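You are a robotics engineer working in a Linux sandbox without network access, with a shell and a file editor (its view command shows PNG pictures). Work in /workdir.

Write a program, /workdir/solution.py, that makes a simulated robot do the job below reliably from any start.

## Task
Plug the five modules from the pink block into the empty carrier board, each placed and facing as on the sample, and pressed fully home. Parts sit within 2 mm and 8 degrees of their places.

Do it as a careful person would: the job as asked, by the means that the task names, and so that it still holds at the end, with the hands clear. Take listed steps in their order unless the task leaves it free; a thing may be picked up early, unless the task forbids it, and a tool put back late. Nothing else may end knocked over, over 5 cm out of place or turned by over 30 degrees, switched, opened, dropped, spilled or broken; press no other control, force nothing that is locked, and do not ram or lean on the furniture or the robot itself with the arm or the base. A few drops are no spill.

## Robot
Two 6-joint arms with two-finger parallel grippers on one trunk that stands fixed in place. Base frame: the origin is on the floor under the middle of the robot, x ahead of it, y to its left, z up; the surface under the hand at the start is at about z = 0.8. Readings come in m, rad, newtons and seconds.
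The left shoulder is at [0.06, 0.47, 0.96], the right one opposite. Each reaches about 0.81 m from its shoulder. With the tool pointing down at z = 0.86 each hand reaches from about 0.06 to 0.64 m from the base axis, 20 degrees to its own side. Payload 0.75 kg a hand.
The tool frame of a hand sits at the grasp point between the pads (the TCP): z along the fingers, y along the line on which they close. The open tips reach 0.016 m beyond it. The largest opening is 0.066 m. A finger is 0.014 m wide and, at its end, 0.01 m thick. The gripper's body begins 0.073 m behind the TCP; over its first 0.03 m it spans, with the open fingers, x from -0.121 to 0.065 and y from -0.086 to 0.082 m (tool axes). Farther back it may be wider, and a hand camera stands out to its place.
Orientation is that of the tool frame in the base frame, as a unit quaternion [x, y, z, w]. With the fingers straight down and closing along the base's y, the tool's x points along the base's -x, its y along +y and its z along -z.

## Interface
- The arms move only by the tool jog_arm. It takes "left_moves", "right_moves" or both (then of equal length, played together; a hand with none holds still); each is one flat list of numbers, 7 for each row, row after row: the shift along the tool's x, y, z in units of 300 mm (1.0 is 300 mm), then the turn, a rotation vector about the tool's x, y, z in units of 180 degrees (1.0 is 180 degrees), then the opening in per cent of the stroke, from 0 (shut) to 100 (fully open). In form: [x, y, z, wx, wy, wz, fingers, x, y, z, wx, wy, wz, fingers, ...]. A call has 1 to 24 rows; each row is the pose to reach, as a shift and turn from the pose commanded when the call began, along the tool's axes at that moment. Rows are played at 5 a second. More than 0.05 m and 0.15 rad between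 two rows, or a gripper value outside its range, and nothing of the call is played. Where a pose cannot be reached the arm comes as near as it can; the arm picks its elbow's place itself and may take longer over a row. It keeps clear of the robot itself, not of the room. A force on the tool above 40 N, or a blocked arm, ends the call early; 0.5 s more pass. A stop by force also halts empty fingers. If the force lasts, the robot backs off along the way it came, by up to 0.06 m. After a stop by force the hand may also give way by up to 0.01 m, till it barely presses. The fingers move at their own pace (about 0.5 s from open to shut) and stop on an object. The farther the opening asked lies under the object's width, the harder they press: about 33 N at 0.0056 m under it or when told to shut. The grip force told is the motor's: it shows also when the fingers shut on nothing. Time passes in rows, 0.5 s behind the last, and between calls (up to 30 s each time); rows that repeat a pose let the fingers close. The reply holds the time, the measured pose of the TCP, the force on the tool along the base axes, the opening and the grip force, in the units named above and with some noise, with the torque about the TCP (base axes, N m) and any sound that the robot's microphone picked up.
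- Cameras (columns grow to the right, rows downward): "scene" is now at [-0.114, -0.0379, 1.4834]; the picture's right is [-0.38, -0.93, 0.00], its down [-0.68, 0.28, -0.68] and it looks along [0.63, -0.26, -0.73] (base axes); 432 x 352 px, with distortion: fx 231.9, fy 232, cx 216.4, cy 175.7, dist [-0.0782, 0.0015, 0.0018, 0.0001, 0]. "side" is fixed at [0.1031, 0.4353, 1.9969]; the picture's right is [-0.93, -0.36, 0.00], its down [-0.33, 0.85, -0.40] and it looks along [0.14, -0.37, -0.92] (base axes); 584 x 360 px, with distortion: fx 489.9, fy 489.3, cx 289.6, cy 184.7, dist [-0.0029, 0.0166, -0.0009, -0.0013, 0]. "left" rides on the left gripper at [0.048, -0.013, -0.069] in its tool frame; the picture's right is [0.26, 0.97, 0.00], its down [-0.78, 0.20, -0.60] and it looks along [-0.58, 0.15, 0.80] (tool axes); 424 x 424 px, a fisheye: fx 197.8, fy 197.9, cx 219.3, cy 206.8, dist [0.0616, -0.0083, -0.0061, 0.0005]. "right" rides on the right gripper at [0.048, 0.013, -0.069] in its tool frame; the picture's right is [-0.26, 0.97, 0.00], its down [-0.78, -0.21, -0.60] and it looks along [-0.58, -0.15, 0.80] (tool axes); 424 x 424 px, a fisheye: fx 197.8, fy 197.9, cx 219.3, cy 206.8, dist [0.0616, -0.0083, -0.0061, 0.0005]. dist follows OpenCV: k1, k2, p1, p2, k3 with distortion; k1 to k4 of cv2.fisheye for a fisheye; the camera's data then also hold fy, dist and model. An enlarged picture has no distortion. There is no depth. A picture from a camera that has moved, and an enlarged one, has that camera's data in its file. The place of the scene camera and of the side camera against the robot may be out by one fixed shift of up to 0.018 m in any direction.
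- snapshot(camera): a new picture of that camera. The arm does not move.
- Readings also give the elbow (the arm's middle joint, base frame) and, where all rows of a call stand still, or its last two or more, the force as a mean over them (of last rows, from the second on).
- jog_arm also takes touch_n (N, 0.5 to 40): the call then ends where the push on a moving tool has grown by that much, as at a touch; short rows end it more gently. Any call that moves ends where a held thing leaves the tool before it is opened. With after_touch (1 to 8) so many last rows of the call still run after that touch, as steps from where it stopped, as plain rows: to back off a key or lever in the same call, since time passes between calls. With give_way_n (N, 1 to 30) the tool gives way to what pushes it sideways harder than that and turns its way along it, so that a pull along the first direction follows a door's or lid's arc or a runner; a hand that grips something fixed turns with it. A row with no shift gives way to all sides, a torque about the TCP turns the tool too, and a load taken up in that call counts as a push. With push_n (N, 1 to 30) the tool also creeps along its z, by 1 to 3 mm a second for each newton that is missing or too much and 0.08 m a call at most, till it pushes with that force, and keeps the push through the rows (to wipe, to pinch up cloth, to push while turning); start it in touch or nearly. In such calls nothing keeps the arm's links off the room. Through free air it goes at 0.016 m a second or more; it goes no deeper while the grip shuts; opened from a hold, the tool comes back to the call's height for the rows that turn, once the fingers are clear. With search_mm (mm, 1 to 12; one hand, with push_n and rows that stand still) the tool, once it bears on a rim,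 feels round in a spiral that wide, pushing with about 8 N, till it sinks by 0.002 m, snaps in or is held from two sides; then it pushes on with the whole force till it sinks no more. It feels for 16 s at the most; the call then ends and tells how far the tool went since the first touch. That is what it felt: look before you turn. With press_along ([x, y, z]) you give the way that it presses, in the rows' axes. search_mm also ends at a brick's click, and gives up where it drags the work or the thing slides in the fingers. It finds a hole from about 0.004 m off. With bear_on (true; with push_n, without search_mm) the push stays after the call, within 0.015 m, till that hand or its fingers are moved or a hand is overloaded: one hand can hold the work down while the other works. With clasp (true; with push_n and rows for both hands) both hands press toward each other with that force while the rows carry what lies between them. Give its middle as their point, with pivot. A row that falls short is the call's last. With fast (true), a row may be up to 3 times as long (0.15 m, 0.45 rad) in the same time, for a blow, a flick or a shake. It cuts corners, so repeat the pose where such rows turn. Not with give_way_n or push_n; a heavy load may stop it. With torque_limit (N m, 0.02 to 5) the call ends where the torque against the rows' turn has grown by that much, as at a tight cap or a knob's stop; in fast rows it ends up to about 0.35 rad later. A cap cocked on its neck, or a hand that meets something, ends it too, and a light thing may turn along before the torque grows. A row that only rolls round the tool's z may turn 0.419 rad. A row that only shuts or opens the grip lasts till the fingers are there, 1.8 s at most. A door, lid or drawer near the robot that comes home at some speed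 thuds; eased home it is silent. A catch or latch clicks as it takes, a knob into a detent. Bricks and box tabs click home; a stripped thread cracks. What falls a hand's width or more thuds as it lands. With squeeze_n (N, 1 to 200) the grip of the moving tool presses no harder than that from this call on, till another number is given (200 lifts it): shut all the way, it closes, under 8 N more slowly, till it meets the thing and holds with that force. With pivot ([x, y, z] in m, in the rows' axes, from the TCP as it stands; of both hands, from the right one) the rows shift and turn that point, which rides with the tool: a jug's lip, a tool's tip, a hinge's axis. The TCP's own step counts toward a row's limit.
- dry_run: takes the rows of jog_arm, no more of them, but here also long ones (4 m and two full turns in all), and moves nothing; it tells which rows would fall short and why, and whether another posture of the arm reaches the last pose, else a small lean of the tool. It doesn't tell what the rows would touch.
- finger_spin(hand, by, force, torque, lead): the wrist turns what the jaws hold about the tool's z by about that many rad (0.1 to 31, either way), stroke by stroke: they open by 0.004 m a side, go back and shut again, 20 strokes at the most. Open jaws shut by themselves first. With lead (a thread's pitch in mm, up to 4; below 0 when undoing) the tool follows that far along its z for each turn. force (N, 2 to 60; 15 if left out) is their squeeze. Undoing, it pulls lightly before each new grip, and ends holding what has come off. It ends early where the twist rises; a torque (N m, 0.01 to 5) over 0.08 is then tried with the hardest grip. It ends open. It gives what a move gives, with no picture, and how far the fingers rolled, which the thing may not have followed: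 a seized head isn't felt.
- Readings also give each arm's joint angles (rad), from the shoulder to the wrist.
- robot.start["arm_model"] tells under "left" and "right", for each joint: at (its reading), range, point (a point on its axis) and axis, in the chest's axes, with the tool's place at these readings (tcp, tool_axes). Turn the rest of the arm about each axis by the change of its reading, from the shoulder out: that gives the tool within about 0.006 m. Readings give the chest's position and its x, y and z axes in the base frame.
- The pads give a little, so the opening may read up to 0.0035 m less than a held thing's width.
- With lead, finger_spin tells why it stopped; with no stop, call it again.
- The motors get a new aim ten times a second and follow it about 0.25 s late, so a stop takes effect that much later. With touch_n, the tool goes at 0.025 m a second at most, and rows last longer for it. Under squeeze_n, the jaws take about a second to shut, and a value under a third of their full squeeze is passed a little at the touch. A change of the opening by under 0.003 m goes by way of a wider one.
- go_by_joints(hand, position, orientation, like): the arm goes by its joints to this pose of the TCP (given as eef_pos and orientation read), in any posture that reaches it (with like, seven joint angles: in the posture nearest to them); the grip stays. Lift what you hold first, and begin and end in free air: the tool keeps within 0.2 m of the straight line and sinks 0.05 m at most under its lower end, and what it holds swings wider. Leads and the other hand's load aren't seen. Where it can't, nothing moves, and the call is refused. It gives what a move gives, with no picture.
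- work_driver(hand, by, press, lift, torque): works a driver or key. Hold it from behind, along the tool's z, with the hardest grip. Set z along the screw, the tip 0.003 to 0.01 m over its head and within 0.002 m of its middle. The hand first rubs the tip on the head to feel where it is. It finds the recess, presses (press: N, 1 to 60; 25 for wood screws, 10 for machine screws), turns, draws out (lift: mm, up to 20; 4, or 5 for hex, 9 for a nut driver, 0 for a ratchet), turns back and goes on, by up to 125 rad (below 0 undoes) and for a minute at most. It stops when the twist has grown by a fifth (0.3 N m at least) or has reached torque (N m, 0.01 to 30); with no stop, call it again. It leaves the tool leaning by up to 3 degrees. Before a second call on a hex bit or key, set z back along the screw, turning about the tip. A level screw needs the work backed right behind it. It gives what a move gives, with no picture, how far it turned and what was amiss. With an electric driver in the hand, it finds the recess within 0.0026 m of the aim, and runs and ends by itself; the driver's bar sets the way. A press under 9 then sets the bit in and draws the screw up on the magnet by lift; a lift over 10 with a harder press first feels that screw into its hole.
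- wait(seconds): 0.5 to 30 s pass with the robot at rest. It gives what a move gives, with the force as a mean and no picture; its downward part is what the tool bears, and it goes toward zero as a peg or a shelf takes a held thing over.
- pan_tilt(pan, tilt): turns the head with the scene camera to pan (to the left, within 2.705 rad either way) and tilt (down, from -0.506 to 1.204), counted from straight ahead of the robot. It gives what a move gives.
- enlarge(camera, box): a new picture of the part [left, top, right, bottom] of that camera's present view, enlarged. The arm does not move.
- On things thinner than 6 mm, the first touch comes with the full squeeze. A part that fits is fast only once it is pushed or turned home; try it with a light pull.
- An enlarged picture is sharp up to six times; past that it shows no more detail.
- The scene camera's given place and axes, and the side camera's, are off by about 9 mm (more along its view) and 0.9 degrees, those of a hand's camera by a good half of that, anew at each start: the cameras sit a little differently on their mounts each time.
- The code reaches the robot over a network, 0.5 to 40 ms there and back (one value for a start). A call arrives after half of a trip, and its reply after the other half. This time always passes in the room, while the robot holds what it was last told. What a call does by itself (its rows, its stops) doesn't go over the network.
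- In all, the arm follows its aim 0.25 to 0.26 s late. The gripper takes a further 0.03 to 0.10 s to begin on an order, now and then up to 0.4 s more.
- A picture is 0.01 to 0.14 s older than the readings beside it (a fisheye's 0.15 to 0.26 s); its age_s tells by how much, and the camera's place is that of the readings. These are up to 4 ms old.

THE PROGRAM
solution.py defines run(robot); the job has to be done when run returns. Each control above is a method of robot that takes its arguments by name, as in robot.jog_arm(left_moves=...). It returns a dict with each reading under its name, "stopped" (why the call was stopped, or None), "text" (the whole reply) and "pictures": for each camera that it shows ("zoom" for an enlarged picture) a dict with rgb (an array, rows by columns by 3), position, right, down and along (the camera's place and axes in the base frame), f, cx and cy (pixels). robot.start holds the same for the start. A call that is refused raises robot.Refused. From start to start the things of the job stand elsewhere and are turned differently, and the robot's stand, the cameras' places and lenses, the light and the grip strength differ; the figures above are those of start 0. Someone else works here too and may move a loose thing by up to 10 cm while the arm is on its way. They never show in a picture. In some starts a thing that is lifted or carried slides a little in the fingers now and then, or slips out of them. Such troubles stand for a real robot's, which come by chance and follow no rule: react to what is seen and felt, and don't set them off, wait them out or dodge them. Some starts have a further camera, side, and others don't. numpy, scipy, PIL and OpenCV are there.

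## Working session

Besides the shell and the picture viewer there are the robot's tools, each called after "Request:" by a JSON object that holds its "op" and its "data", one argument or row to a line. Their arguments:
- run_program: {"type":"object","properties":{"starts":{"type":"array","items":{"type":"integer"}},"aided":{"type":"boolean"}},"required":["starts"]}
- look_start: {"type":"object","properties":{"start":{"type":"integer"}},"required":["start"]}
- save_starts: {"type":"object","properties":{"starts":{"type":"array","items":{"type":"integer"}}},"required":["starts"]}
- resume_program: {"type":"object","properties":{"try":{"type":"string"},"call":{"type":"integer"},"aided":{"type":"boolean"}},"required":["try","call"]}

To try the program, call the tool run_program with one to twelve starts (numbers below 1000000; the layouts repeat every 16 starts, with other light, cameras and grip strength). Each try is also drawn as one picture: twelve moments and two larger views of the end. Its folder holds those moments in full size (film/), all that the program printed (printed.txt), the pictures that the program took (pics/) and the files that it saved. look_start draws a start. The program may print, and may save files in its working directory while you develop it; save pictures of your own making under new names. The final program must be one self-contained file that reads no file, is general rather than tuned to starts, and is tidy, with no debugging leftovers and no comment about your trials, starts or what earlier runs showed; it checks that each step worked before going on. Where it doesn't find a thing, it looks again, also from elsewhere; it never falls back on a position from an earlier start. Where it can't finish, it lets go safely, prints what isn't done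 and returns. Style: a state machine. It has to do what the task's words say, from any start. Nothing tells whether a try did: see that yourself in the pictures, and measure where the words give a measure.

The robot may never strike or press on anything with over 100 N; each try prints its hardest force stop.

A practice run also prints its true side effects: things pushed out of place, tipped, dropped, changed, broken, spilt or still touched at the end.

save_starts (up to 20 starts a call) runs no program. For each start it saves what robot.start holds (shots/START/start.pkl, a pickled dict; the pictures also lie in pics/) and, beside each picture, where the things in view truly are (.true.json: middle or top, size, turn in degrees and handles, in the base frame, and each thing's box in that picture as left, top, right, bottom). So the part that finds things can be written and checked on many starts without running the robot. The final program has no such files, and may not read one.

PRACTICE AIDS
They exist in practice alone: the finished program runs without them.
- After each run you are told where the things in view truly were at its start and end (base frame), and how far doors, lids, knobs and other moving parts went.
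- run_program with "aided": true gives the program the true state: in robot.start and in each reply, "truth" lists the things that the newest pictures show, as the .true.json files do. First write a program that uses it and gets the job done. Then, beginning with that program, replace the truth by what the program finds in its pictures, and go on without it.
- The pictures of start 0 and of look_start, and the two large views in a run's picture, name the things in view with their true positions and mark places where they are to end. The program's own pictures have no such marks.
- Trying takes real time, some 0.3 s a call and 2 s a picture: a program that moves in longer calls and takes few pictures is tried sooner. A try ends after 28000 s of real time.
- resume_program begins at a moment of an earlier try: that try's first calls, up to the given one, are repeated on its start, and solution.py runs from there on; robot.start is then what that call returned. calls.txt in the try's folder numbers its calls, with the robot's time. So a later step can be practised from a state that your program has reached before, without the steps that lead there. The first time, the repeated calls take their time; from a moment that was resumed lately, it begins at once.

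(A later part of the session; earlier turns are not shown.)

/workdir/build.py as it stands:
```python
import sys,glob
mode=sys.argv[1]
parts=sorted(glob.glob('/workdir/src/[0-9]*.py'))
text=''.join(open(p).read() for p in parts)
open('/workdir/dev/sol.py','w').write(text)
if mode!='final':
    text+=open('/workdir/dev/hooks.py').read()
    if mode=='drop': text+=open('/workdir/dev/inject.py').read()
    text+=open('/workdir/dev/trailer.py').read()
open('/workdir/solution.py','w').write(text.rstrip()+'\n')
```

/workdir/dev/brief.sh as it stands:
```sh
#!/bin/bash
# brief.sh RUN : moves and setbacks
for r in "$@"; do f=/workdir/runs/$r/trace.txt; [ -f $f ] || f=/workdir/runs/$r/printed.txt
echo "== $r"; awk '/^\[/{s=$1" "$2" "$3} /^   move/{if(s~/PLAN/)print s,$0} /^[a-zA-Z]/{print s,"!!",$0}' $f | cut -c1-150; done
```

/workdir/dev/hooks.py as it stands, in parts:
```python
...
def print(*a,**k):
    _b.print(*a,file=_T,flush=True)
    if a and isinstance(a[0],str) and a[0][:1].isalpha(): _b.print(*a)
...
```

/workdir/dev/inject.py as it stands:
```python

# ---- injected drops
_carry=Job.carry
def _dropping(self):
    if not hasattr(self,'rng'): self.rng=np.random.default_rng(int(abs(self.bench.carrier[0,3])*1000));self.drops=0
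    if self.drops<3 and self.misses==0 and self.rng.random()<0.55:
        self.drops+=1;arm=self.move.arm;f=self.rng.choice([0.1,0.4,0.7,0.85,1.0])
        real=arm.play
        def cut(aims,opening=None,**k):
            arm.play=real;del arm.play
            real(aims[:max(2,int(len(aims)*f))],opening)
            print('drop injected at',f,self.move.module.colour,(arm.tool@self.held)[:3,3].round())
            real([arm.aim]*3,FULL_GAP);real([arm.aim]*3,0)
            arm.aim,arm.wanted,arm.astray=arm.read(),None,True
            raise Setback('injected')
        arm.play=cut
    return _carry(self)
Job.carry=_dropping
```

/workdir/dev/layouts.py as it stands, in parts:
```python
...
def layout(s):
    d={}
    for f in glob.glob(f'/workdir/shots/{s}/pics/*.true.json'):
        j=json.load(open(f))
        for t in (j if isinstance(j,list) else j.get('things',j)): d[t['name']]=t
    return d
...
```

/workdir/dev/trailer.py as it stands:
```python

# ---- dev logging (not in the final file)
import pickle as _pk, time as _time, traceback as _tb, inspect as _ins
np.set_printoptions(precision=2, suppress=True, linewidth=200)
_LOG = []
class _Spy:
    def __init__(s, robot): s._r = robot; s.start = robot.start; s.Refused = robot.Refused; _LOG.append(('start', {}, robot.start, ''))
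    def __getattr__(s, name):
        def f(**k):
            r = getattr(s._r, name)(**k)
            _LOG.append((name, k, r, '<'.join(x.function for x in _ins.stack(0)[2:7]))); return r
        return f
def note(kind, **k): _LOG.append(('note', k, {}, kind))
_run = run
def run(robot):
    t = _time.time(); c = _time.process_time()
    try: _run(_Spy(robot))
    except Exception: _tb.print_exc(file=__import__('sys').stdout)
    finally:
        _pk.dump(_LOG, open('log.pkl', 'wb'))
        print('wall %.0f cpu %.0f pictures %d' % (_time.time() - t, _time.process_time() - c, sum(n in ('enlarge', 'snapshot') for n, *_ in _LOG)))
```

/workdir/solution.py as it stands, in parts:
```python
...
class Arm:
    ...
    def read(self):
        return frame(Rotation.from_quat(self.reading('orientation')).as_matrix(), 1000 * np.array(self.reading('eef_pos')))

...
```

```bash
cd /workdir/dev && cat layouts.py | head -30; cat dbg.py; python3 - <<'E'
from tp import *
d=layout(1)
for n,t in d.items(): print(n,{k:v for k,v in t.items() if k in('centre','yaw','tilt','foot_top_z')})
E
ls /workdir/runs | tr '\n' ' '
```

```text
import json,glob,pickle,numpy as np
def layout(s):
    d={}
    for f in glob.glob(f'/workdir/shots/{s}/pics/*.true.json'):
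        j=json.load(open(f))
        for t in (j if isinstance(j,list) else j.get('things',j)): d[t['name']]=t
    return d
if __name__=='__main__':
    for n,t in layout(0).items(): print(n,(1000*np.array(t.get('centre',t.get('top',[0])))).round().astype(int),(1000*np.array(t.get('size',[0]))).round().astype(int),t.get('yaw'))
    for s in range(16):
        d=layout(s);st=pickle.load(open(f'/workdir/shots/{s}/start.pkl','rb'))
        print(s,end=' ')
        for k in('pink','purple c','green radio','blue screen','yellow key','red thumb','parts tray','brush'):
            t=[t for n,t in d.items() if k in n]
            if not t: print(k[:3],'-',end=' | ');continue
            t=t[0];c=(1000*np.array(t['centre'])).round().astype(int)
            print(k[:3],c[0],c[1],int(t.get('yaw',0)),('T%d'%t['tilt'] if t.get('tilt') else ''),end='| ')
        print()
import os
os.environ['OPENBLAS_NUM_THREADS']='1'
from sol import *
import pickle,time,glob
np.set_printoptions(precision=2,suppress=True,linewidth=220)
def log(run): return pickle.load(open(glob.glob(f'/workdir/runs/{run}/log.pkl')[0],'rb'))
def wr(n, im): cv2.imwrite('/workdir/v/' + n + '.png', im[:, :, ::-1])
def mosaic(n, ims, cols=3):
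    h = max(i.shape[0] for i in ims); w = max(i.shape[1] for i in ims)
    W = np.zeros((h * -(-len(ims) // cols), w * min(cols, len(ims)), 3), np.uint8)
    for k, i in enumerate(ims): W[h * (k // cols):, w * (k % cols):][:i.shape[0], :i.shape[1]] = i
    wr(n, W)
def draw(view, items=(), s=1, text='', screens=()):
    im = cv2.resize(view.rgb.astype(np.uint8), None, fx=s, fy=s, interpolation=cv2.INTER_CUBIC if s>1 else cv2.INTER_AREA)
    for shape,T in items:
        for p in outline(view, shape, T, screens)[1]:
            cv2.circle(im, tuple(int(x) for x in ((p + 0.5) * s - 0.5) * 16), 12, (0, 255, 255), -1, cv2.LINE_AA, 4)
    for i,l in enumerate(text.split('\n')):
        cv2.putText(im,l,(3,13+14*i),0,0.45,(0,0,0),3);cv2.putText(im,l,(3,13+14*i),0,0.45,(255,255,255),1)
    return im
def notes(L):
    pic=None;last=L[0][2]
    for n,k,r,t in L:
        if 'left_eef_pos' in r:last=r
        if n=='enlarge':pic=r['pictures']['zoom']
        if n=='note': yield t,k,pic,last
MOD={m.name:m for m in MODULES}
purple controller module {'centre': [0.457, 0.095, 0.808], 'yaw': -111.0, 'tilt': 0, 'foot_top_z': [0.8, 0.815]}
green radio module {'centre': [0.233, -0.005, 0.808], 'yaw': -76.0, 'tilt': 0, 'foot_top_z': [0.8, 0.815]}
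red thumbstick module {'centre': [0.243, -0.087, 0.819], 'yaw': 114.0, 'tilt': 0, 'foot_top_z': [0.8, 0.838]}
blue screen module {'centre': [0.243, 0.091, 0.807], 'yaw': -107.0, 'tilt': 0, 'foot_top_z': [0.8, 0.815]}
yellow keypad module {'centre': [0.355, 0.107, 0.809], 'yaw': 131.0, 'tilt': 38, 'foot_top_z': [0.792, 0.826]}
white trackball {'centre': [0.35, -0.136, 0.818], 'yaw': -68.0, 'tilt': 0, 'foot_top_z': [0.804, 0.832]}
pink antistatic block {'centre': [0.328, 0.034, 0.804], 'yaw': -90.0, 'tilt': 0, 'foot_top_z': [0.8, 0.809]}
black parts tray {'centre': [0.35, -0.136, 0.808], 'yaw': -68.0, 'tilt': 0, 'foot_top_z': [0.8, 0.816]}
flux brush {'centre': [0.5, 0.1, 0.808], 'yaw': -90.0, 'tilt': 0, 'foot_top_z': [0.8, 0.817]}
small green lead board {'centre': [0.58, -0.05, 0.804], 'yaw': -90.0, 'tilt': 0, 'foot_top_z': [0.8, 0.808]}
sponge {'centre': [0.6, 0.12, 0.816]}
solder reel {'centre': [0.647, -0.18, 0.813], 'yaw': -90.0, 'tilt': 0, 'foot_top_z': [0.8, 0.826]}
soldering iron {'centre': [0.73, -0.05, 0.828], 'yaw': -90.0, 'tilt': 0, 'foot_top_z': [0.818, 0.839]}
iron rest {'centre': [0.73, -0.068, 0.82], 'yaw': -90.0, 'tilt': 0, 'foot_top_z': [0.8, 0.841]}
002_start0 003_start0 004_start0 005_start0 006_start0 007_start0 007_start1 008_start0 009_start0 010_start3 011_start0 012_start1 012_start2 013_start15 013_start2 013_start4 013_start9 014_start10 014_start3 014_start5 014_start6 014_start7 014_start8 015_start16 015_start17 015_start18 015_start20 015_start27 015_start28 015_start29 015_start30 016_start33 016_start35 016_start38 016_start40 016_start42 016_start46 
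```

```bash
cd /workdir/dev && bash brief.sh 015_start17 012_start1 016_start33; grep -n "identify yellow" ../runs/015_start17/trace.txt | head
```

```text
== 015_start17
[46 t88] PLAN    move yellow LX c13.8 g5.5 d2.5 12/1.40>-24/0.89 REST0
[69 t152] PLAN    move purple LY c0.0 g0.0 d5.5 0/0.88>0/1.72 
[69 t152] APPROACH !! approach (controller): the module is not where it was
[76 t166] PLAN    move yellow LY c0.0 g0.0 d5.5 0/1.01>0/1.64 
[105 t202] PLAN    move green LX c1.0 g1.0 d5.5 0/1.16>0/1.52 
[137 t234] PLAN    move purple LY c0.0 g0.0 d5.5 0/1.22>0/1.72 
[164 t262] PLAN    move red LY c0.6 g0.0 d5.5 -5/0.75>-6/1.86 
[195 t296] PLAN    move blue LY c3.0 g1.5 d2.5 0/1.60>0/1.80 
[231 t333] FINAL_CHECK !! All five modules are plugged in as on the sample.
[231 t333] FINAL_CHECK !! wall 531 cpu 79 pictures 42
== 012_start1
[0 t0] SURVEY !! survey: the sample does not show where it seemed to be
[52 t95] PLAN    move purple LY c0.0 g0.0 d5.5 0/0.88>0/1.72 
[71 t120] PLAN    move blue LY c3.0 g1.5 d2.5 0/1.61>0/1.80 
[88 t138] PLAN    move red LY c0.7 g0.0 d5.5 -11/0.90>-12/1.80 
[113 t169] PLAN    move green LY c3.0 g1.5 d2.5 0/1.16>0/1.52 
[136 t209] PLAN    move green LY c0.0 g0.0 d5.5 0/1.06>0/1.53 
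[165 t248] PLAN    move yellow LX c47.3 g2.5 d2.5 2/1.41>-35/0.92 REST0
[167 t257] GRASP !! grasp (keypad): the fingers were held up 3.5 mm above the grasp
[178 t277] PLAN    move yellow LX c34.4 g3.7 d2.5 -2/1.41>35/0.86 REST0
[198 t313] PLAN    move yellow LY c0.0 g0.0 d5.5 0/1.36>0/1.65 
[222 t344] FINAL_CHECK !! final_check: the radio module does not sit home
[236 t377] PLAN    move green LY c0.9 g0.0 d5.5 -5/1.61>-18/1.74 
[259 t402] FINAL_CHECK !! All five modules are plugged in as on the sample.
[259 t402] FINAL_CHECK !! wall 473 cpu 64 pictures 57
== 016_start33
[52 t92] PLAN    move yellow LX c13.8 g5.5 d2.5 11/1.38>-24/1.53 REST0
[63 t125] CARRY !! drop injected at 0.4 yellow [329.  89. 848.]
[63 t125] CARRY !! carry (keypad): injected
[74 t140] PLAN    move blue LY c3.0 g1.5 d2.5 0/1.59>0/1.80 
[88 t164] CARRY !! drop injected at 0.4 blue [298. 145. 864.]
[88 t164] CARRY !! carry (screen): injected
[99 t179] PLAN    move blue LY c0.0 g0.0 d5.5 0/1.65>0/1.80 
[109 t198] CARRY !! drop injected at 1.0 blue [297. 191. 844.]
[109 t198] CARRY !! carry (screen): injected
[130 t222] PLAN    move purple LY c0.0 g0.0 d5.5 0/0.88>0/1.72 
[159 t252] PLAN    move blue LX c5.4 g2.0 d5.5 20/0.85>-18/1.96 
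[186 t280] PLAN    move green LX c1.0 g1.0 d5.5 0/1.15>0/1.52 
[214 t307] PLAN    move red LY c0.7 g0.0 d5.5 -11/0.91>-12/1.80 
[245 t340] PLAN    move yellow LY c3.0 g1.5 d2.5 0/1.44>0/1.64 
[286 t383] FINAL_CHECK !! All five modules are plugged in as on the sample.
[286 t383] FINAL_CHECK !! wall 538 cpu 64 pictures 51
27:     fit identify yellow e0.95 c0.75 d5.18 [369.1 102.  795.5] yaw 129.5 tilt 36.2
32:     fit identify yellow e0.90 c0.80 d0.33 [359.1  99.  811.1] yaw 130.9 tilt 38.5
56:     fit identify yellow e0.98 c0.81 d0.25 [309.8  -4.3 821.6] yaw 110.1 tilt 0.0
70:     fit identify yellow e0.96 c0.79 d0.23 [310.3  -4.1 821.3] yaw 110.2 tilt 0.0
```

```bash
cd /workdir && python3 build.py drop && python3 -c "import ast;ast.parse(open('solution.py').read())" && cp -r src dev/src_017 && echo ok
```

```text
ok
```

Request:
{"op": "run_program", "data": {
  "starts": [35,38,42,46,40,44],
  "aided": true
}}

```text
start 35: the program ran to its end; ended at 434 s after 307 calls; force stops 0; side effects: none; picture: runs/017_start35/film.png
truly, at the start (base frame, m): purple controller module middle [0.495, -0.103, 0.808], turned 170.0 degrees; green radio module middle [0.501, -0.178, 0.808], turned -15.0 degrees; red thumbstick module middle [0.321, -0.274, 0.819], turned -164.0 degrees; blue screen module middle [0.45, -0.046, 0.807], turned -92.0 degrees; yellow keypad module middle [0.377, -0.342, 0.81], turned -99.0 degrees; pink antistatic block middle [0.378, -0.166, 0.804], turned -90.0 degrees; white trackball middle [0.452, -0.319, 0.818], turned -56.0 degrees; flux brush middle [0.55, -0.1, 0.808], turned -90.0 degrees; black parts tray middle [0.452, -0.319, 0.808], turned -56.0 degrees; sponge middle [0.65, -0.08, 0.816]; bench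 cloth middle [0.623, 0.138, 0.801]
truly, at the end (base frame, m): purple controller module middle [0.403, 0.012, 0.82], turned -90.0 degrees; green radio module middle [0.403, -0.049, 0.82], turned -90.0 degrees; red thumbstick module middle [0.355, 0.035, 0.832], turned -90.0 degrees; blue screen module middle [0.355, -0.01, 0.82], turned -91.0 degrees; yellow keypad module middle [0.355, -0.055, 0.823], turned -90.0 degrees; white trackball middle [0.452, -0.319, 0.818], turned -56.0 degrees; black parts tray middle [0.452, -0.319, 0.808], turned -56.0 degrees; pink antistatic block middle [0.378, -0.165, 0.804], turned -90.0 degrees; direction pad middle [0.587, -0.637, 0.827], turned to 0.0 degrees (shut 0.0, open 5.0); gamepad front shell middle [0.586, -0.656, 0.814], turned -90.0 degrees; small green lead board middle [0.63, -0.25, 0.804], turned -90.0 degrees; solder reel middle [0.697, -0.38, 0.813], turned -90.0 degrees
truly, parts that move: direction pad turns from 0 (shut) to 5 (open) degrees: 0 at the start, 0 to 0 on the way, 0 at the end
drop injected at 1.0 green [415. -72. 843.]
carry (radio): injected
drop injected at 1.0 yellow [365. -78. 838.]
carry (keypad): injected
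drop injected at 0.4 purple [481. -91. 860.]
carry (controller): injected
All five modules are plugged in as on the sample.
wall 580 cpu 85 pictures 48

start 38: the program ran to its end; ended at 1585 s after 512 calls; force stops 0; side effects: proto radio on the floor; picture: runs/017_start38/film.png
truly, at the start (base frame, m): purple controller module middle [0.448, -0.308, 0.808], turned 129.0 degrees; green radio module middle [0.422, -0.228, 0.808], turned -34.0 degrees; red thumbstick module middle [0.545, -0.13, 0.819], turned 31.0 degrees; blue screen module middle [0.321, -0.154, 0.807], turned 96.0 degrees; yellow keypad module middle [0.509, 0.07, 0.81], turned 155.0 degrees; white trackball middle [0.531, -0.289, 0.818], turned -77.0 degrees; black parts tray middle [0.531, -0.289, 0.808], turned -77.0 degrees; pink antistatic block middle [0.428, -0.166, 0.804], turned -90.0 degrees; flux brush middle [0.6, -0.1, 0.808], turned -90.0 degrees; small green lead board middle [0.68, -0.25, 0.804], turned -90.0 degrees
truly, at the end (base frame, m): purple controller module middle [0.453, 0.012, 0.82], turned -91.0 degrees; green radio module middle [0.099, 0.512, 0.006], turned 165.0 degrees; red thumbstick module middle [0.563, -0.061, 0.816], turned 69.0 degrees; blue screen module middle [0.405, -0.01, 0.82], turned -90.0 degrees; yellow keypad module middle [0.506, 0.078, 0.809], turned 151.0 degrees; white trackball middle [0.531, -0.289, 0.818], turned -77.0 degrees; black parts tray middle [0.531, -0.289, 0.808], turned -77.0 degrees; pink antistatic block middle [0.429, -0.165, 0.804], turned -90.0 degrees; direction pad middle [0.637, -0.637, 0.827], turned to 0.0 degrees (shut 0.0, open 5.0); gamepad front shell middle [0.636, -0.656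, 0.814], turned -90.0 degrees
truly, parts that move: direction pad turns from 0 (shut) to 5 (open) degrees: 0 at the start, 0 to 0 on the way, 0 at the end
drop injected at 0.1 green [446. -69. 855.]
carry (radio): injected
approach (thumbstick): the module is not where it was
drop injected at 0.1 yellow [499.  58. 822.]
carry (keypad): injected
grasp (radio): the fingers closed to 7.5 mm
grasp (radio): the fingers closed to 7.7 mm
drop injected at 0.7 green [ 409. -118.  843.]
carry (radio): injected
grasp (radio): the fingers closed to 13.7 mm
grasp (radio): the fingers closed to 13.8 mm
grasp (radio): the fingers closed to 7.5 mm
grasp (radio): the fingers closed to 7.7 mm
search: the left arm stopped: stopped in row 7 (left hand): the held thing left the tool; the commanded pose is now the measured one
approach (radio): the module is not where it was
plan: the radio module is out of reach
plan: the keypad module is out of reach
plan: the thumbstick module is out of reach
plan: the keypad module is out of reach
plan: the thumbstick module is out of reach
plan: the keypad module is out of reach
plan: the thumbstick module is out of reach
plan: the keypad module is out of reach
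plan: the thumbstick module is out of reach
approach (keypad): the module is not where it was
plan: the thumbstick module is out of reach
Not plugged in: radio, keypad, thumbstick.
wall 2270 cpu 961 pictures 154

start 42: the program ran to its end; ended at 1729 s after 710 calls; force stops 0; side effects: none; picture: runs/017_start42/film.png
truly, at the start (base frame, m): purple controller module middle [0.489, 0.127, 0.808], turned 164.0 degrees; green radio module middle [0.315, 0.054, 0.808], turned 5.0 degrees; red thumbstick module middle [0.498, -0.069, 0.819], turned -90.0 degrees; blue screen module middle [0.493, 0.069, 0.807], turned 99.0 degrees; yellow keypad module middle [0.347, -0.128, 0.81], turned 39.0 degrees; pink antistatic block middle [0.378, -0.016, 0.804], turned -90.0 degrees; white trackball middle [0.482, -0.133, 0.818], turned -109.0 degrees; black parts tray middle [0.482, -0.133, 0.808], turned -109.0 degrees; flux brush middle [0.55, 0.05, 0.808], turned -90.0 degrees; small green lead board middle [0.63, -0.1, 0.804], turned -90.0 degrees; sponge middle [0.65, 0.07, 0.816]; solder reel middle [0.697, -0.23, 0.813], turned -90.0 degrees
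truly, at the end (base frame, m): purple controller module middle [0.403, 0.162, 0.82], turned -90.0 degrees; green radio module middle [0.403, 0.099, 0.82], turned -89.0 degrees; red thumbstick module middle [0.355, 0.185, 0.832], turned -90.0 degrees; blue screen module middle [0.351, -0.015, 0.816], turned -147.0 degrees; yellow keypad module middle [0.355, 0.095, 0.823], turned -90.0 degrees; direction pad middle [0.587, -0.487, 0.827], turned to 0.0 degrees (shut 0.0, open 5.0); gamepad front shell middle [0.586, -0.506, 0.814], turned -90.0 degrees; gamepad back shell middle [0.575, -0.663, 0.821], turned -90.0 degrees; bench cloth middle [0.623, 0.288, 0.801]; thumbstick cap middle [0.664, -0.47, 0.811], turned -90.0 degrees; white trackball middle [0.482, -0.133, 0.818], turned -109.0 degrees; black parts tray middle [0.482, -0.133, 0.808], turned -109.0 degrees; green circuit board middle [0.673, -0.56, 0.803], turned -90.0 degrees; grid mat middle [0.677, -0.55, 0.801], turned -90.0 degrees; right shoulder bumper middle [0.653, -0.637, 0.809], turned -90.0 degrees
truly, parts that move: direction pad turns from 0 (shut) to 5 (open) degrees: 0 at the start, 0 to 0 on the way, 0 at the end; right rear paddle slides from 0 (shut) to 1 (open) mm: -0 at the start, -0 to -0 on the way, -0 at the end
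drop injected at 0.85 blue [371. 139. 856.]
carry (screen): injected
drop injected at 1.0 purple [396. 172. 841.]
carry (controller): injected
drop injected at 1.0 yellow [348. 103. 843.]
carry (keypad): injected
grasp (screen): the fingers were held up 2.9 mm above the grasp
grasp (screen): the fingers closed to 8.1 mm
grasp (screen): the fingers were held up 3.0 mm above the grasp
grasp (screen): the fingers closed to 7.8 mm
grasp (screen): the fingers were held up 7.0 mm above the grasp
grasp (screen): the fingers closed to 8.0 mm
grasp (screen): the fingers closed to 8.1 mm
grasp (screen): the fingers closed to 8.0 mm
grasp (screen): the fingers closed to 7.9 mm
final_check: the radio module does not sit home
final_check: the keypad module does not sit home
grasp (keypad): the fingers were held up 3.9 mm above the grasp
Not plugged in: screen.
wall 2317 cpu 860 pictures 126

start 46: the program ran to its end; ended at 648 s after 381 calls; force stops 0; side effects: none; picture: runs/017_start46/film.png
truly, at the start (base frame, m): purple controller module middle [0.424, -0.168, 0.808], turned -153.0 degrees; green radio module middle [0.336, 0.022, 0.808], turned -68.0 degrees; red thumbstick module middle [0.435, -0.007, 0.819], turned -167.0 degrees; blue screen module middle [0.547, -0.045, 0.807], turned 4.0 degrees; yellow keypad module middle [0.55, 0.059, 0.81], turned -81.0 degrees; pink antistatic block middle [0.428, -0.066, 0.804], turned -90.0 degrees; white trackball middle [0.544, -0.171, 0.818], turned -93.0 degrees; black parts tray middle [0.544, -0.171, 0.808], turned -93.0 degrees; flux brush middle [0.6, 0.0, 0.808], turned -90.0 degrees; small green lead board middle [0.68, -0.15, 0.804], turned -90.0 degrees; bench cloth middle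 [0.673, 0.238, 0.801]; sponge middle [0.7, 0.02, 0.816]; solder reel middle [0.747, -0.28, 0.813], turned -90.0 degrees
truly, at the end (base frame, m): purple controller module middle [0.453, 0.112, 0.82], turned -90.0 degrees; green radio module middle [0.453, 0.05, 0.82], turned -91.0 degrees; red thumbstick module middle [0.405, 0.135, 0.832], turned -91.0 degrees; blue screen module middle [0.405, 0.09, 0.82], turned -90.0 degrees; yellow keypad module middle [0.405, 0.045, 0.823], turned -90.0 degrees; direction pad middle [0.637, -0.537, 0.827], turned to 0.0 degrees (shut 0.0, open 5.0); gamepad front shell middle [0.636, -0.556, 0.814], turned -90.0 degrees; white trackball middle [0.544, -0.171, 0.818], turned -93.0 degrees; black parts tray middle [0.544, -0.171, 0.808], turned -93.0 degrees
truly, parts that move: direction pad turns from 0 (shut) to 5 (open) degrees: 0 at the start, 0 to 0 on the way, 0 at the end
drop injected at 0.85 red [417. 123. 849.]
carry (thumbstick): injected
drop injected at 0.1 blue [417. -39. 844.]
carry (screen): injected
drop injected at 1.0 blue [417.  85. 842.]
carry (screen): injected
All five modules are plugged in as on the sample.
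wall 928 cpu 202 pictures 57

start 40: the program ran to its end; ended at 808 s after 431 calls; force stops 0; side effects: none; picture: runs/017_start40/film.png
truly, at the start (base frame, m): purple controller module middle [0.536, -0.104, 0.808], turned 56.0 degrees; green radio module middle [0.346, -0.217, 0.808], turned 174.0 degrees; red thumbstick module middle [0.325, -0.12, 0.819], turned 48.0 degrees; blue screen module middle [0.334, 0.022, 0.807], turned 166.0 degrees; yellow keypad module middle [0.526, 0.052, 0.81], turned 138.0 degrees; pink antistatic block middle [0.428, -0.066, 0.804], turned -90.0 degrees; white trackball middle [0.487, -0.215, 0.818], turned -101.0 degrees; black parts tray middle [0.487, -0.215, 0.808], turned -101.0 degrees; flux brush middle [0.6, 0.0, 0.808], turned -90.0 degrees; small green lead board middle [0.68, -0.15, 0.804], turned -90.0 degrees
truly, at the end (base frame, m): purple controller module middle [0.453, 0.112, 0.82], turned -90.0 degrees; green radio module middle [0.453, 0.05, 0.82], turned -89.0 degrees; red thumbstick module middle [0.405, 0.135, 0.832], turned -90.0 degrees; blue screen module middle [0.405, 0.09, 0.82], turned -90.0 degrees; yellow keypad module middle [0.405, 0.045, 0.823], turned -90.0 degrees; white trackball middle [0.487, -0.215, 0.818], turned -101.0 degrees; black parts tray middle [0.487, -0.215, 0.808], turned -101.0 degrees; direction pad middle [0.637, -0.537, 0.827], turned to 0.0 degrees (shut 0.0, open 5.0); gamepad front shell middle [0.636, -0.556, 0.814], turned -90.0 degrees
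truly, parts that move: direction pad turns from 0 (shut) to 5 (open) degrees: 0 at the start, 0 to 0 on the way, 0 at the end
approach (radio): the module is not where it was
drop injected at 0.1 purple [433. -31. 840.]
carry (controller): injected
drop injected at 0.1 purple [441. -17. 827.]
carry (controller): injected
drop injected at 0.85 yellow [451.  56. 846.]
carry (keypad): injected
final_check: the thumbstick module does not sit home
All five modules are plugged in as on the sample.
wall 1099 cpu 254 pictures 73

start 44: the program ran to its end; ended at 594 s after 326 calls; force stops 0; side effects: none; picture: runs/017_start44/film.png
truly, at the start (base frame, m): purple controller module middle [0.332, -0.084, 0.808], turned 174.0 degrees; green radio module middle [0.249, 0.125, 0.808], turned 68.0 degrees; red thumbstick module middle [0.353, 0.094, 0.819], turned -159.0 degrees; blue screen module middle [0.238, 0.032, 0.807], turned 1.0 degrees; yellow keypad module middle [0.439, 0.156, 0.81], turned 34.0 degrees; pink antistatic block middle [0.328, 0.034, 0.804], turned -90.0 degrees; white trackball middle [0.449, -0.109, 0.818], turned -88.0 degrees; black parts tray middle [0.449, -0.109, 0.808], turned -88.0 degrees; bench cloth middle [0.573, 0.338, 0.801]; flux brush middle [0.5, 0.1, 0.808], turned -90.0 degrees; sponge middle [0.6, 0.12, 0.816]; small green lead board middle [0.58, -0.05, 0.804], turned -90.0 degrees
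truly, at the end (base frame, m): purple controller module middle [0.353, 0.212, 0.82], turned -90.0 degrees; green radio module middle [0.353, 0.15, 0.82], turned -90.0 degrees; red thumbstick module middle [0.305, 0.235, 0.832], turned -90.0 degrees; blue screen module middle [0.305, 0.19, 0.82], turned -90.0 degrees; yellow keypad module middle [0.305, 0.145, 0.823], turned -90.0 degrees; direction pad middle [0.537, -0.437, 0.827], turned to 0.0 degrees (shut 0.0, open 5.0); left rear paddle middle [0.525, -0.573, 0.83], slid to -0.0 (shut 0.0, open 0.001); gamepad front shell middle [0.536, -0.456, 0.814], turned -90.0 degrees; gamepad back shell middle [0.525, -0.613, 0.821], turned -90.0 degrees; bench cloth middle [0.573, 0.338, 0.801]; thumbstick cap middle [0.614, -0.42, 0.811], turned -90.0 degrees; green circuit board middle [0.623, -0.51, 0.803], turned -90.0 degrees; right shoulder bumper middle [0.603, -0.587, 0.809], turned -90.0 degrees; grid mat middle [0.627, -0.5, 0.801], turned -90.0 degrees; left shoulder bumper middle [0.619, -0.583, 0.811], turned -90.0 degrees; round silicone pad middle [0.597, -0.631, 0.805], turned -90.0 degrees
truly, parts that move: direction pad turns from 0 (shut) to 5 (open) degrees: 0 at the start, 0 to 0 on the way, 0 at the end; left rear paddle slides from 0 (shut) to 1 (open) mm: -0 at the start, -0 to -0 on the way, -0 at the end
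drop injected at 0.7 blue [296. 152. 858.]
carry (screen): injected
drop injected at 0.4 blue [295. 154. 848.]
carry (screen): injected
drop injected at 1.0 green [363. 158. 846.]
carry (radio): injected
grasp (radio): the fingers closed to 7.7 mm
inspect (radio): the module is not where it was
All five modules are plugged in as on the sample.
wall 861 cpu 202 pictures 55
```

```bash
cd /workdir/dev && bash brief.sh 017_start38 017_start42 017_start44 017_start40; grep -h "   gap" ../runs/017_start35/trace.txt ../runs/017_start46/trace.txt; cat seg.py show.py
```

```text
== 017_start38
[54 t99] PLAN    move blue RY c3.2 g1.0 d5.5 -6/1.56>-6/0.75 
[81 t199] PLAN    move purple RY c3.2 g0.0 d5.5 -24/1.66>-24/0.76 
[117 t244] PLAN    move green RY c6.3 g1.5 d2.5 0/1.51>0/0.57 
[133 t270] CARRY !! drop injected at 0.1 green [446. -69. 855.]
[133 t270] CARRY !! carry (radio): injected
[145 t287] PLAN    move red RY c7.9 g0.0 d5.5 -12/0.83>-12/1.10 REST0
[145 t287] APPROACH !! approach (thumbstick): the module is not where it was
[152 t338] PLAN    move yellow LY c17.5 g1.2 d5.5 -24/1.03>-39/0.64 REST14
[163 t384] CARRY !! drop injected at 0.1 yellow [499.  58. 822.]
[163 t384] CARRY !! carry (keypad): injected
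[175 t398] PLAN    move green RYplug c40.3 g0.0 d5.5 -10/0.76>0/1.28 REST180
[177 t434] GRASP !! grasp (radio): the fingers closed to 7.5 mm
[196 t464] PLAN    move green RYplug c40.3 g0.0 d5.5 14/0.86>6/1.20 REST180
[198 t505] GRASP !! grasp (radio): the fingers closed to 7.7 mm
[219 t540] PLAN    move green RYplug c43.3 g0.0 d5.5 -14/0.88>-6/1.19 REST180
[231 t605] CARRY !! drop injected at 0.7 green [ 409. -118.  843.]
[231 t605] CARRY !! carry (radio): injected
[242 t623] PLAN    move green RYplug c38.0 g1.0 d5.5 45/1.54>-53/1.80 REST84
[245 t652] PLAN    move green RXplug c40.8 g1.0 d5.5 -5/1.11>-6/1.18 REST180
[247 t684] GRASP !! grasp (radio): the fingers closed to 13.7 mm
[264 t713] PLAN    move green RXplug c40.7 g1.0 d5.5 4/1.09>0/1.29 REST180
[266 t739] GRASP !! grasp (radio): the fingers closed to 13.8 mm
[282 t764] PLAN    move green RXplug c41.4 g1.0 d5.5 -12/0.84>-12/1.10 REST180
[308 t828] PLAN    move green RYplug c39.6 g0.0 d5.5 -1/1.29>0/1.27 REST180
[334 t881] PLAN    move green RYplug c39.6 g0.0 d5.5 2/1.32>0/1.27 REST180
[357 t924] PLAN    move green RYplug c39.4 g0.0 d5.5 39/0.61>-53/1.03 REST84
[360 t940] GRASP !! grasp (radio): the fingers closed to 7.5 mm
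[375 t968] PLAN    move green LYplug c35.8 g2.1 d5.5 -49/0.78>48/0.74 REST84
[378 t986] GRASP !! grasp (radio): the fingers closed to 7.7 mm
[393 t1010] SEARCH !! search: the left arm stopped: stopped in row 7 (left hand): the held thing left the tool; the commanded pose is now the measured
[410 t1067] PLAN    move green RX c9.8 g1.0 d5.5 -20/0.67>-6/1.20 REST0
[410 t1067] APPROACH !! approach (radio): the module is not where it was
[431 t1148] PLAN !! plan: the radio module is out of reach
[431 t1148] PLAN !! plan: the keypad module is out of reach
[431 t1148] PLAN !! plan: the thumbstick module is out of reach
[439 t1162] PLAN !! plan: the keypad module is out of reach
[439 t1162] PLAN !! plan: the thumbstick module is out of reach
[451 t1263] PLAN !! plan: the keypad module is out of reach
[451 t1263] PLAN !! plan: the thumbstick module is out of reach
[470 t1379] PLAN !! plan: the keypad module is out of reach
[470 t1379] PLAN !! plan: the thumbstick module is out of reach
[499 t1532] PLAN    move yellow RYplug c31.4 g0.0 d5.5 33/1.39>-44/1.10 REST106
[499 t1532] APPROACH !! approach (keypad): the module is not where it was
[507 t1565] PLAN    move red RX c37.4 g7.3 d2.5 -40/0.46>-36/0.98 REST41
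[509 t1573] PLAN !! plan: the thumbstick module is out of reach
[509 t1573] FINAL_CHECK !! Not plugged in: radio, keypad, thumbstick.
[509 t1573] FINAL_CHECK !! wall 2270 cpu 961 pictures 154
== 017_start42
[48 t100] PLAN    move blue LY c0.8 g0.0 d5.5 -11/0.80>-12/1.30 
[57 t128] CARRY !! drop injected at 0.85 blue [371. 139. 856.]
[57 t128] CARRY !! carry (screen): injected
[69 t148] PLAN    move purple LY c0.0 g0.0 d5.5 0/0.85>0/1.38 
[77 t190] CARRY !! drop injected at 1.0 purple [396. 172. 841.]
[77 t190] CARRY !! carry (controller): injected
[89 t208] PLAN    move green LX c1.1 g1.0 d5.5 0/1.24>0/1.15 
[122 t280] PLAN    move purple LX c2.4 g1.0 d5.5 -12/1.62>18/1.12 
[155 t342] PLAN    move red RY c6.1 g0.0 d5.5 -11/0.75>-12/0.98 REST0
[180 t408] PLAN    move red LY c0.0 g0.0 d5.5 0/0.90>0/1.64 
[214 t467] PLAN    move yellow RY c8.9 g2.7 d2.5 23/1.05>24/0.68 
[225 t515] CARRY !! drop injected at 1.0 yellow [348. 103. 843.]
[225 t515] CARRY !! carry (keypad): injected
[242 t537] PLAN    move yellow LX c13.6 g3.7 d2.5 -33/0.80>36/1.65 
[269 t642] PLAN    move yellow LX c3.3 g2.5 d2.5 0/0.88>0/1.30 
[302 t696] PLAN    move blue LXplug c41.3 g1.0 d5.5 49/1.68>-48/1.28 REST84
[330 t780] PLAN    move blue RYplug c33.8 g0.0 d5.5 48/1.53>-48/1.55 REST84
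[333 t805] GRASP !! grasp (screen): the fingers were held up 2.9 mm above the grasp
[347 t835] PLAN    move blue RYplug c36.2 g2.1 d5.5 -48/1.56>48/1.38 REST84
[349 t856] GRASP !! grasp (screen): the fingers closed to 8.1 mm
[366 t889] PLAN    move blue RYplug c36.8 g0.0 d5.5 48/1.55>-48/1.38 REST84
[368 t908] GRASP !! grasp (screen): the fingers were held up 3.0 mm above the grasp
[382 t936] PLAN    move blue RYplug c38.9 g2.1 d5.5 -48/1.55>48/1.38 REST84
[384 t952] GRASP !! grasp (screen): the fingers closed to 7.8 mm
[400 t984] PLAN    move blue RXplug c39.8 g1.0 d5.5 49/1.17>-48/1.18 REST84
[403 t1006] GRASP !! grasp (screen): the fingers were held up 7.0 mm above the grasp
[418 t1035] PLAN    move blue LYplug c40.8 g0.0 d5.5 -1/0.90>0/0.88 REST180
[420 t1052] GRASP !! grasp (screen): the fingers closed to 8.0 mm
[435 t1081] PLAN    move blue RYplug c39.8 g0.0 d5.5 48/1.55>-48/1.39 REST84
[468 t1161] PLAN    move blue RYplug c33.4 g0.0 d5.5 40/1.45>-53/1.41 REST84
[471 t1181] GRASP !! grasp (screen): the fingers closed to 8.1 mm
[487 t1215] PLAN    move blue LYplug c33.9 g0.0 d5.5 39/0.77>-53/0.69 REST84
[490 t1238] GRASP !! grasp (screen): the fingers closed to 8.0 mm
[506 t1271] PLAN    move blue RYplug c34.5 g2.1 d5.5 -45/1.56>48/1.38 REST84
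[508 t1292] GRASP !! grasp (screen): the fingers closed to 7.9 mm
[524 t1328] FINAL_CHECK !! final_check: the radio module does not sit home
[524 t1328] FINAL_CHECK !! final_check: the keypad module does not sit home
[548 t1438] PLAN    move yellow LX c9.9 g3.7 d2.5 -10/1.42>24/0.94 
[552 t1467] GRASP !! grasp (keypad): the fingers were held up 3.9 mm above the grasp
[564 t1482] PLAN    move yellow LX c13.1 g3.7 d2.5 37/1.64>-29/0.84 
[588 t1548] PLAN    move yellow LX c6.2 g2.5 d2.5 26/0.80>-12/1.43 
[612 t1590] PLAN    move yellow LY c0.0 g0.0 d5.5 0/0.85>0/1.29 
[645 t1630] PLAN    move green LY c14.8 g2.7 d2.5 -12/1.40>13/0.90 REST46
[670 t1675] PLAN    move green LX c5.9 g1.0 d5.5 -19/1.38>36/1.56 
[706 t1718] FINAL_CHECK !! Not plugged in: screen.
[706 t1718] FINAL_CHECK !! wall 2317 cpu 860 pictures 126
== 017_start44
[46 t91] PLAN    move blue LY c0.0 g0.0 d5.5 0/1.33>0/1.80 
[56 t115] CARRY !! drop injected at 0.7 blue [296. 152. 858.]
[56 t115] CARRY !! carry (screen): injected
[67 t130] PLAN    move blue LY c3.0 g1.5 d2.5 0/1.71>0/1.79 
[76 t162] CARRY !! drop injected at 0.4 blue [295. 154. 848.]
[76 t162] CARRY !! carry (screen): injected
[87 t175] PLAN    move blue LY c3.0 g1.5 d2.5 0/1.71>0/1.79 
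[120 t214] PLAN    move green LY c0.4 g0.0 d5.5 -6/1.64>-6/1.60 
[132 t233] CARRY !! drop injected at 1.0 green [363. 158. 846.]
[132 t233] CARRY !! carry (radio): injected
[145 t255] PLAN    move yellow LY c0.0 g0.0 d5.5 0/1.21>0/1.65 
[177 t327] PLAN    move purple LX c3.0 g1.0 d5.5 -18/0.75>-18/1.91 
[209 t370] PLAN    move red LX c6.5 g3.5 d2.5 0/1.32>0/1.92 
[239 t414] PLAN    move green LYplug c32.8 g0.0 d5.5 41/0.97>-53/1.14 REST84
[244 t455] GRASP !! grasp (radio): the fingers closed to 7.7 mm
[262 t488] PLAN    move green LYplug c27.0 g0.0 d5.5 32/1.42>-41/1.87 REST84
[287 t538] INSPECT !! inspect (radio): the module is not where it was
[292 t545] PLAN    move green LY c2.4 g0.0 d5.5 -19/1.01>24/1.19 
[323 t586] FINAL_CHECK !! All five modules are plugged in as on the sample.
[323 t586] FINAL_CHECK !! wall 861 cpu 202 pictures 55
== 017_start40
[46 t90] PLAN    move blue LY c0.0 g0.0 d5.5 0/1.05>0/1.11 
[81 t159] PLAN    move green RY c5.8 g0.0 d5.5 -30/2.04>-29/0.66 
[81 t159] APPROACH !! approach (radio): the module is not where it was
[91 t186] PLAN    move purple RY c7.9 g0.0 d5.5 12/0.74>12/0.88 REST0
[105 t255] CARRY !! drop injected at 0.1 purple [433. -31. 840.]
[105 t255] CARRY !! carry (controller): injected
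[117 t276] PLAN    move purple LX c6.2 g1.0 d5.5 -30/0.69>18/1.29 
[129 t302] CARRY !! drop injected at 0.1 purple [441. -17. 827.]
[129 t302] CARRY !! carry (controller): injected
[140 t318] PLAN    move yellow LY c8.1 g0.0 d5.5 -12/0.53>-12/0.55 
[150 t352] CARRY !! drop injected at 0.85 yellow [451.  56. 846.]
[150 t352] CARRY !! carry (keypad): injected
[164 t370] PLAN    move red LX c7.3 g2.0 d5.5 24/0.68>24/0.91 
[205 t471] PLAN    move yellow LX c15.1 g1.0 d5.5 -1/0.60>36/0.95 REST0
[230 t517] PLAN    move yellow RY c2.7 g0.0 d5.5 -18/1.00>-18/0.69 
[268 t564] PLAN    move green RX c10.5 g3.8 d2.5 14/2.07>-42/0.61 
[311 t631] PLAN    move purple RX c11.7 g1.0 d5.5 -19/1.30>29/1.38 REST0
[336 t670] PLAN    move purple LY c2.2 g0.0 d5.5 -12/0.68>-12/0.77 
[374 t720] FINAL_CHECK !! final_check: the thumbstick module does not sit home
[391 t758] PLAN    move red LY c0.3 g0.0 d5.5 -9/1.48>6/1.22 
[428 t800] FINAL_CHECK !! All five modules are plugged in as on the sample.
[428 t800] FINAL_CHECK !! wall 1099 cpu 254 pictures 73
   gap -0.8999999999999986 held [-0.7  0.  -0.1  0.1  0.  -0.3]
   gap -1.3999999999999986 held [0.5 0.  0.2 0.  0.2 0.2]
   gap -1.1999999999999993 held [-0.5  0.   0.3 -0.1 -0.1  0. ]
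   gap -1.1999999999999993 held [-2.1  0.  -1.6  0.  -0.4  0.1]
   gap -1.1999999999999993 held [ 0.8  0.  -0.5  0.  -0.1  0.2]
   gap -1.1000000000000014 held [-0.8  0.   0.5 -0.1 -0.1 -0.7]
   gap -1.3000000000000007 held [-0.1  0.   0.5  0.   0.1 -0. ]
   gap -0.8999999999999986 held [ 1.9 -0.   0.5 -0.   0.4 -0. ]
   gap -1.1999999999999993 held [ 1.   0.   0.1 -0.   0.2  0. ]
   gap -0.8999999999999986 held [-0.2  0.  -0.9  0.1 -0.1  0.1]
   gap -1.3000000000000007 held [-0.1  0.  -1.1  0.1  0.   0.1]
   gap -0.8999999999999986 held [-3.6  0.  -2.6 -0.2 -0.4 -0.2]
   gap -1.1000000000000014 held [ 1.1  0.   1.3 -0.2 -0.2  0.2]
   gap -1.1000000000000014 held [-0.9  0.  -0.8 -0.3 -0.4 -0.1]
   gap -1.3999999999999986 held [ 0.1  0.  -0.3 -0.1  0.2  0.1]
   gap -0.8999999999999986 held [-0.4  0.  -0.8 -0.  -0.5 -0.3]
   gap -0.8000000000000007 held [ 0.5  0.  -0.1  0.   0.1 -0. ]
   gap -1.1000000000000014 held [-1.8 -0.  -0.4  0.2  0.  -0.1]
   gap -1.0 held [-0.7  0.  -0.3 -0.1 -0.5  0.1]
import re,sys
def seg(run,a,b):
    on=False
    for l in open(f'/workdir/runs/{run}/trace.txt'):
        m=re.match(r'\[(\d+) ',l)
        if m: on=a<=int(m[1])<=b
        if on and not l.startswith('     no '): print(l.rstrip()[:150])
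    print()
seg(sys.argv[1],int(sys.argv[2]),int(sys.argv[3]))
from dbg import *
import sys
SH={'board':BOARD,'sample':SAMPLE,'block':BLOCK,'tray':TRAY,**{m.colour:m.shape for m in MODULES}}
def pictures(run):
    """{call number: (picture, notes, last readings, stack)}"""
    L=log(run);out={};n=-1;cur=None;last=L[0][2]
    for name,k,r,t in L:
        if name!='note':n+=1
        if 'left_eef_pos' in r:last=r
        if name=='enlarge':cur=out[n]=(r['pictures']['zoom'],[],last,t,k['camera'])
        if name=='note' and cur:cur[1].append((t,k))
    return out
def view_of(p):
    pic,ns,last,t,cam=p;v=View(pic)
    for kind,k in ns:
        if 'cam' in k:v.pose=k['cam']
        if cam!='scene' and k.get('screens'):v.tool=k['screens'][0];v.screens=[(finger_shape(1000*last[cam+'_finger_gap'],75),v.tool)]
    return v
if __name__=='__main__':
    ims=[]
    for arg in sys.argv[1:]:
        if '_' in arg:P=pictures(arg);continue
        for n in (P if arg=='all' else [min(k for k in P if k>=int(arg))]):
            v=view_of(P[n]);items={k['name']:(SH[k['name']],k['pose']) for kind,k in P[n][1] if kind=='fit' and k['name'] in SH}
            ims.append(draw(v,list(items.values()),0.5 if arg=='all' else 1,'%d %s'%(n,' '.join('%s%.2f'%(k['name'][:3],k.get('edges',0)) for _,k in P[n][1] if 'name' in k))))
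    mosaic('t',ims,8 if 'all' in sys.argv else 3)
```

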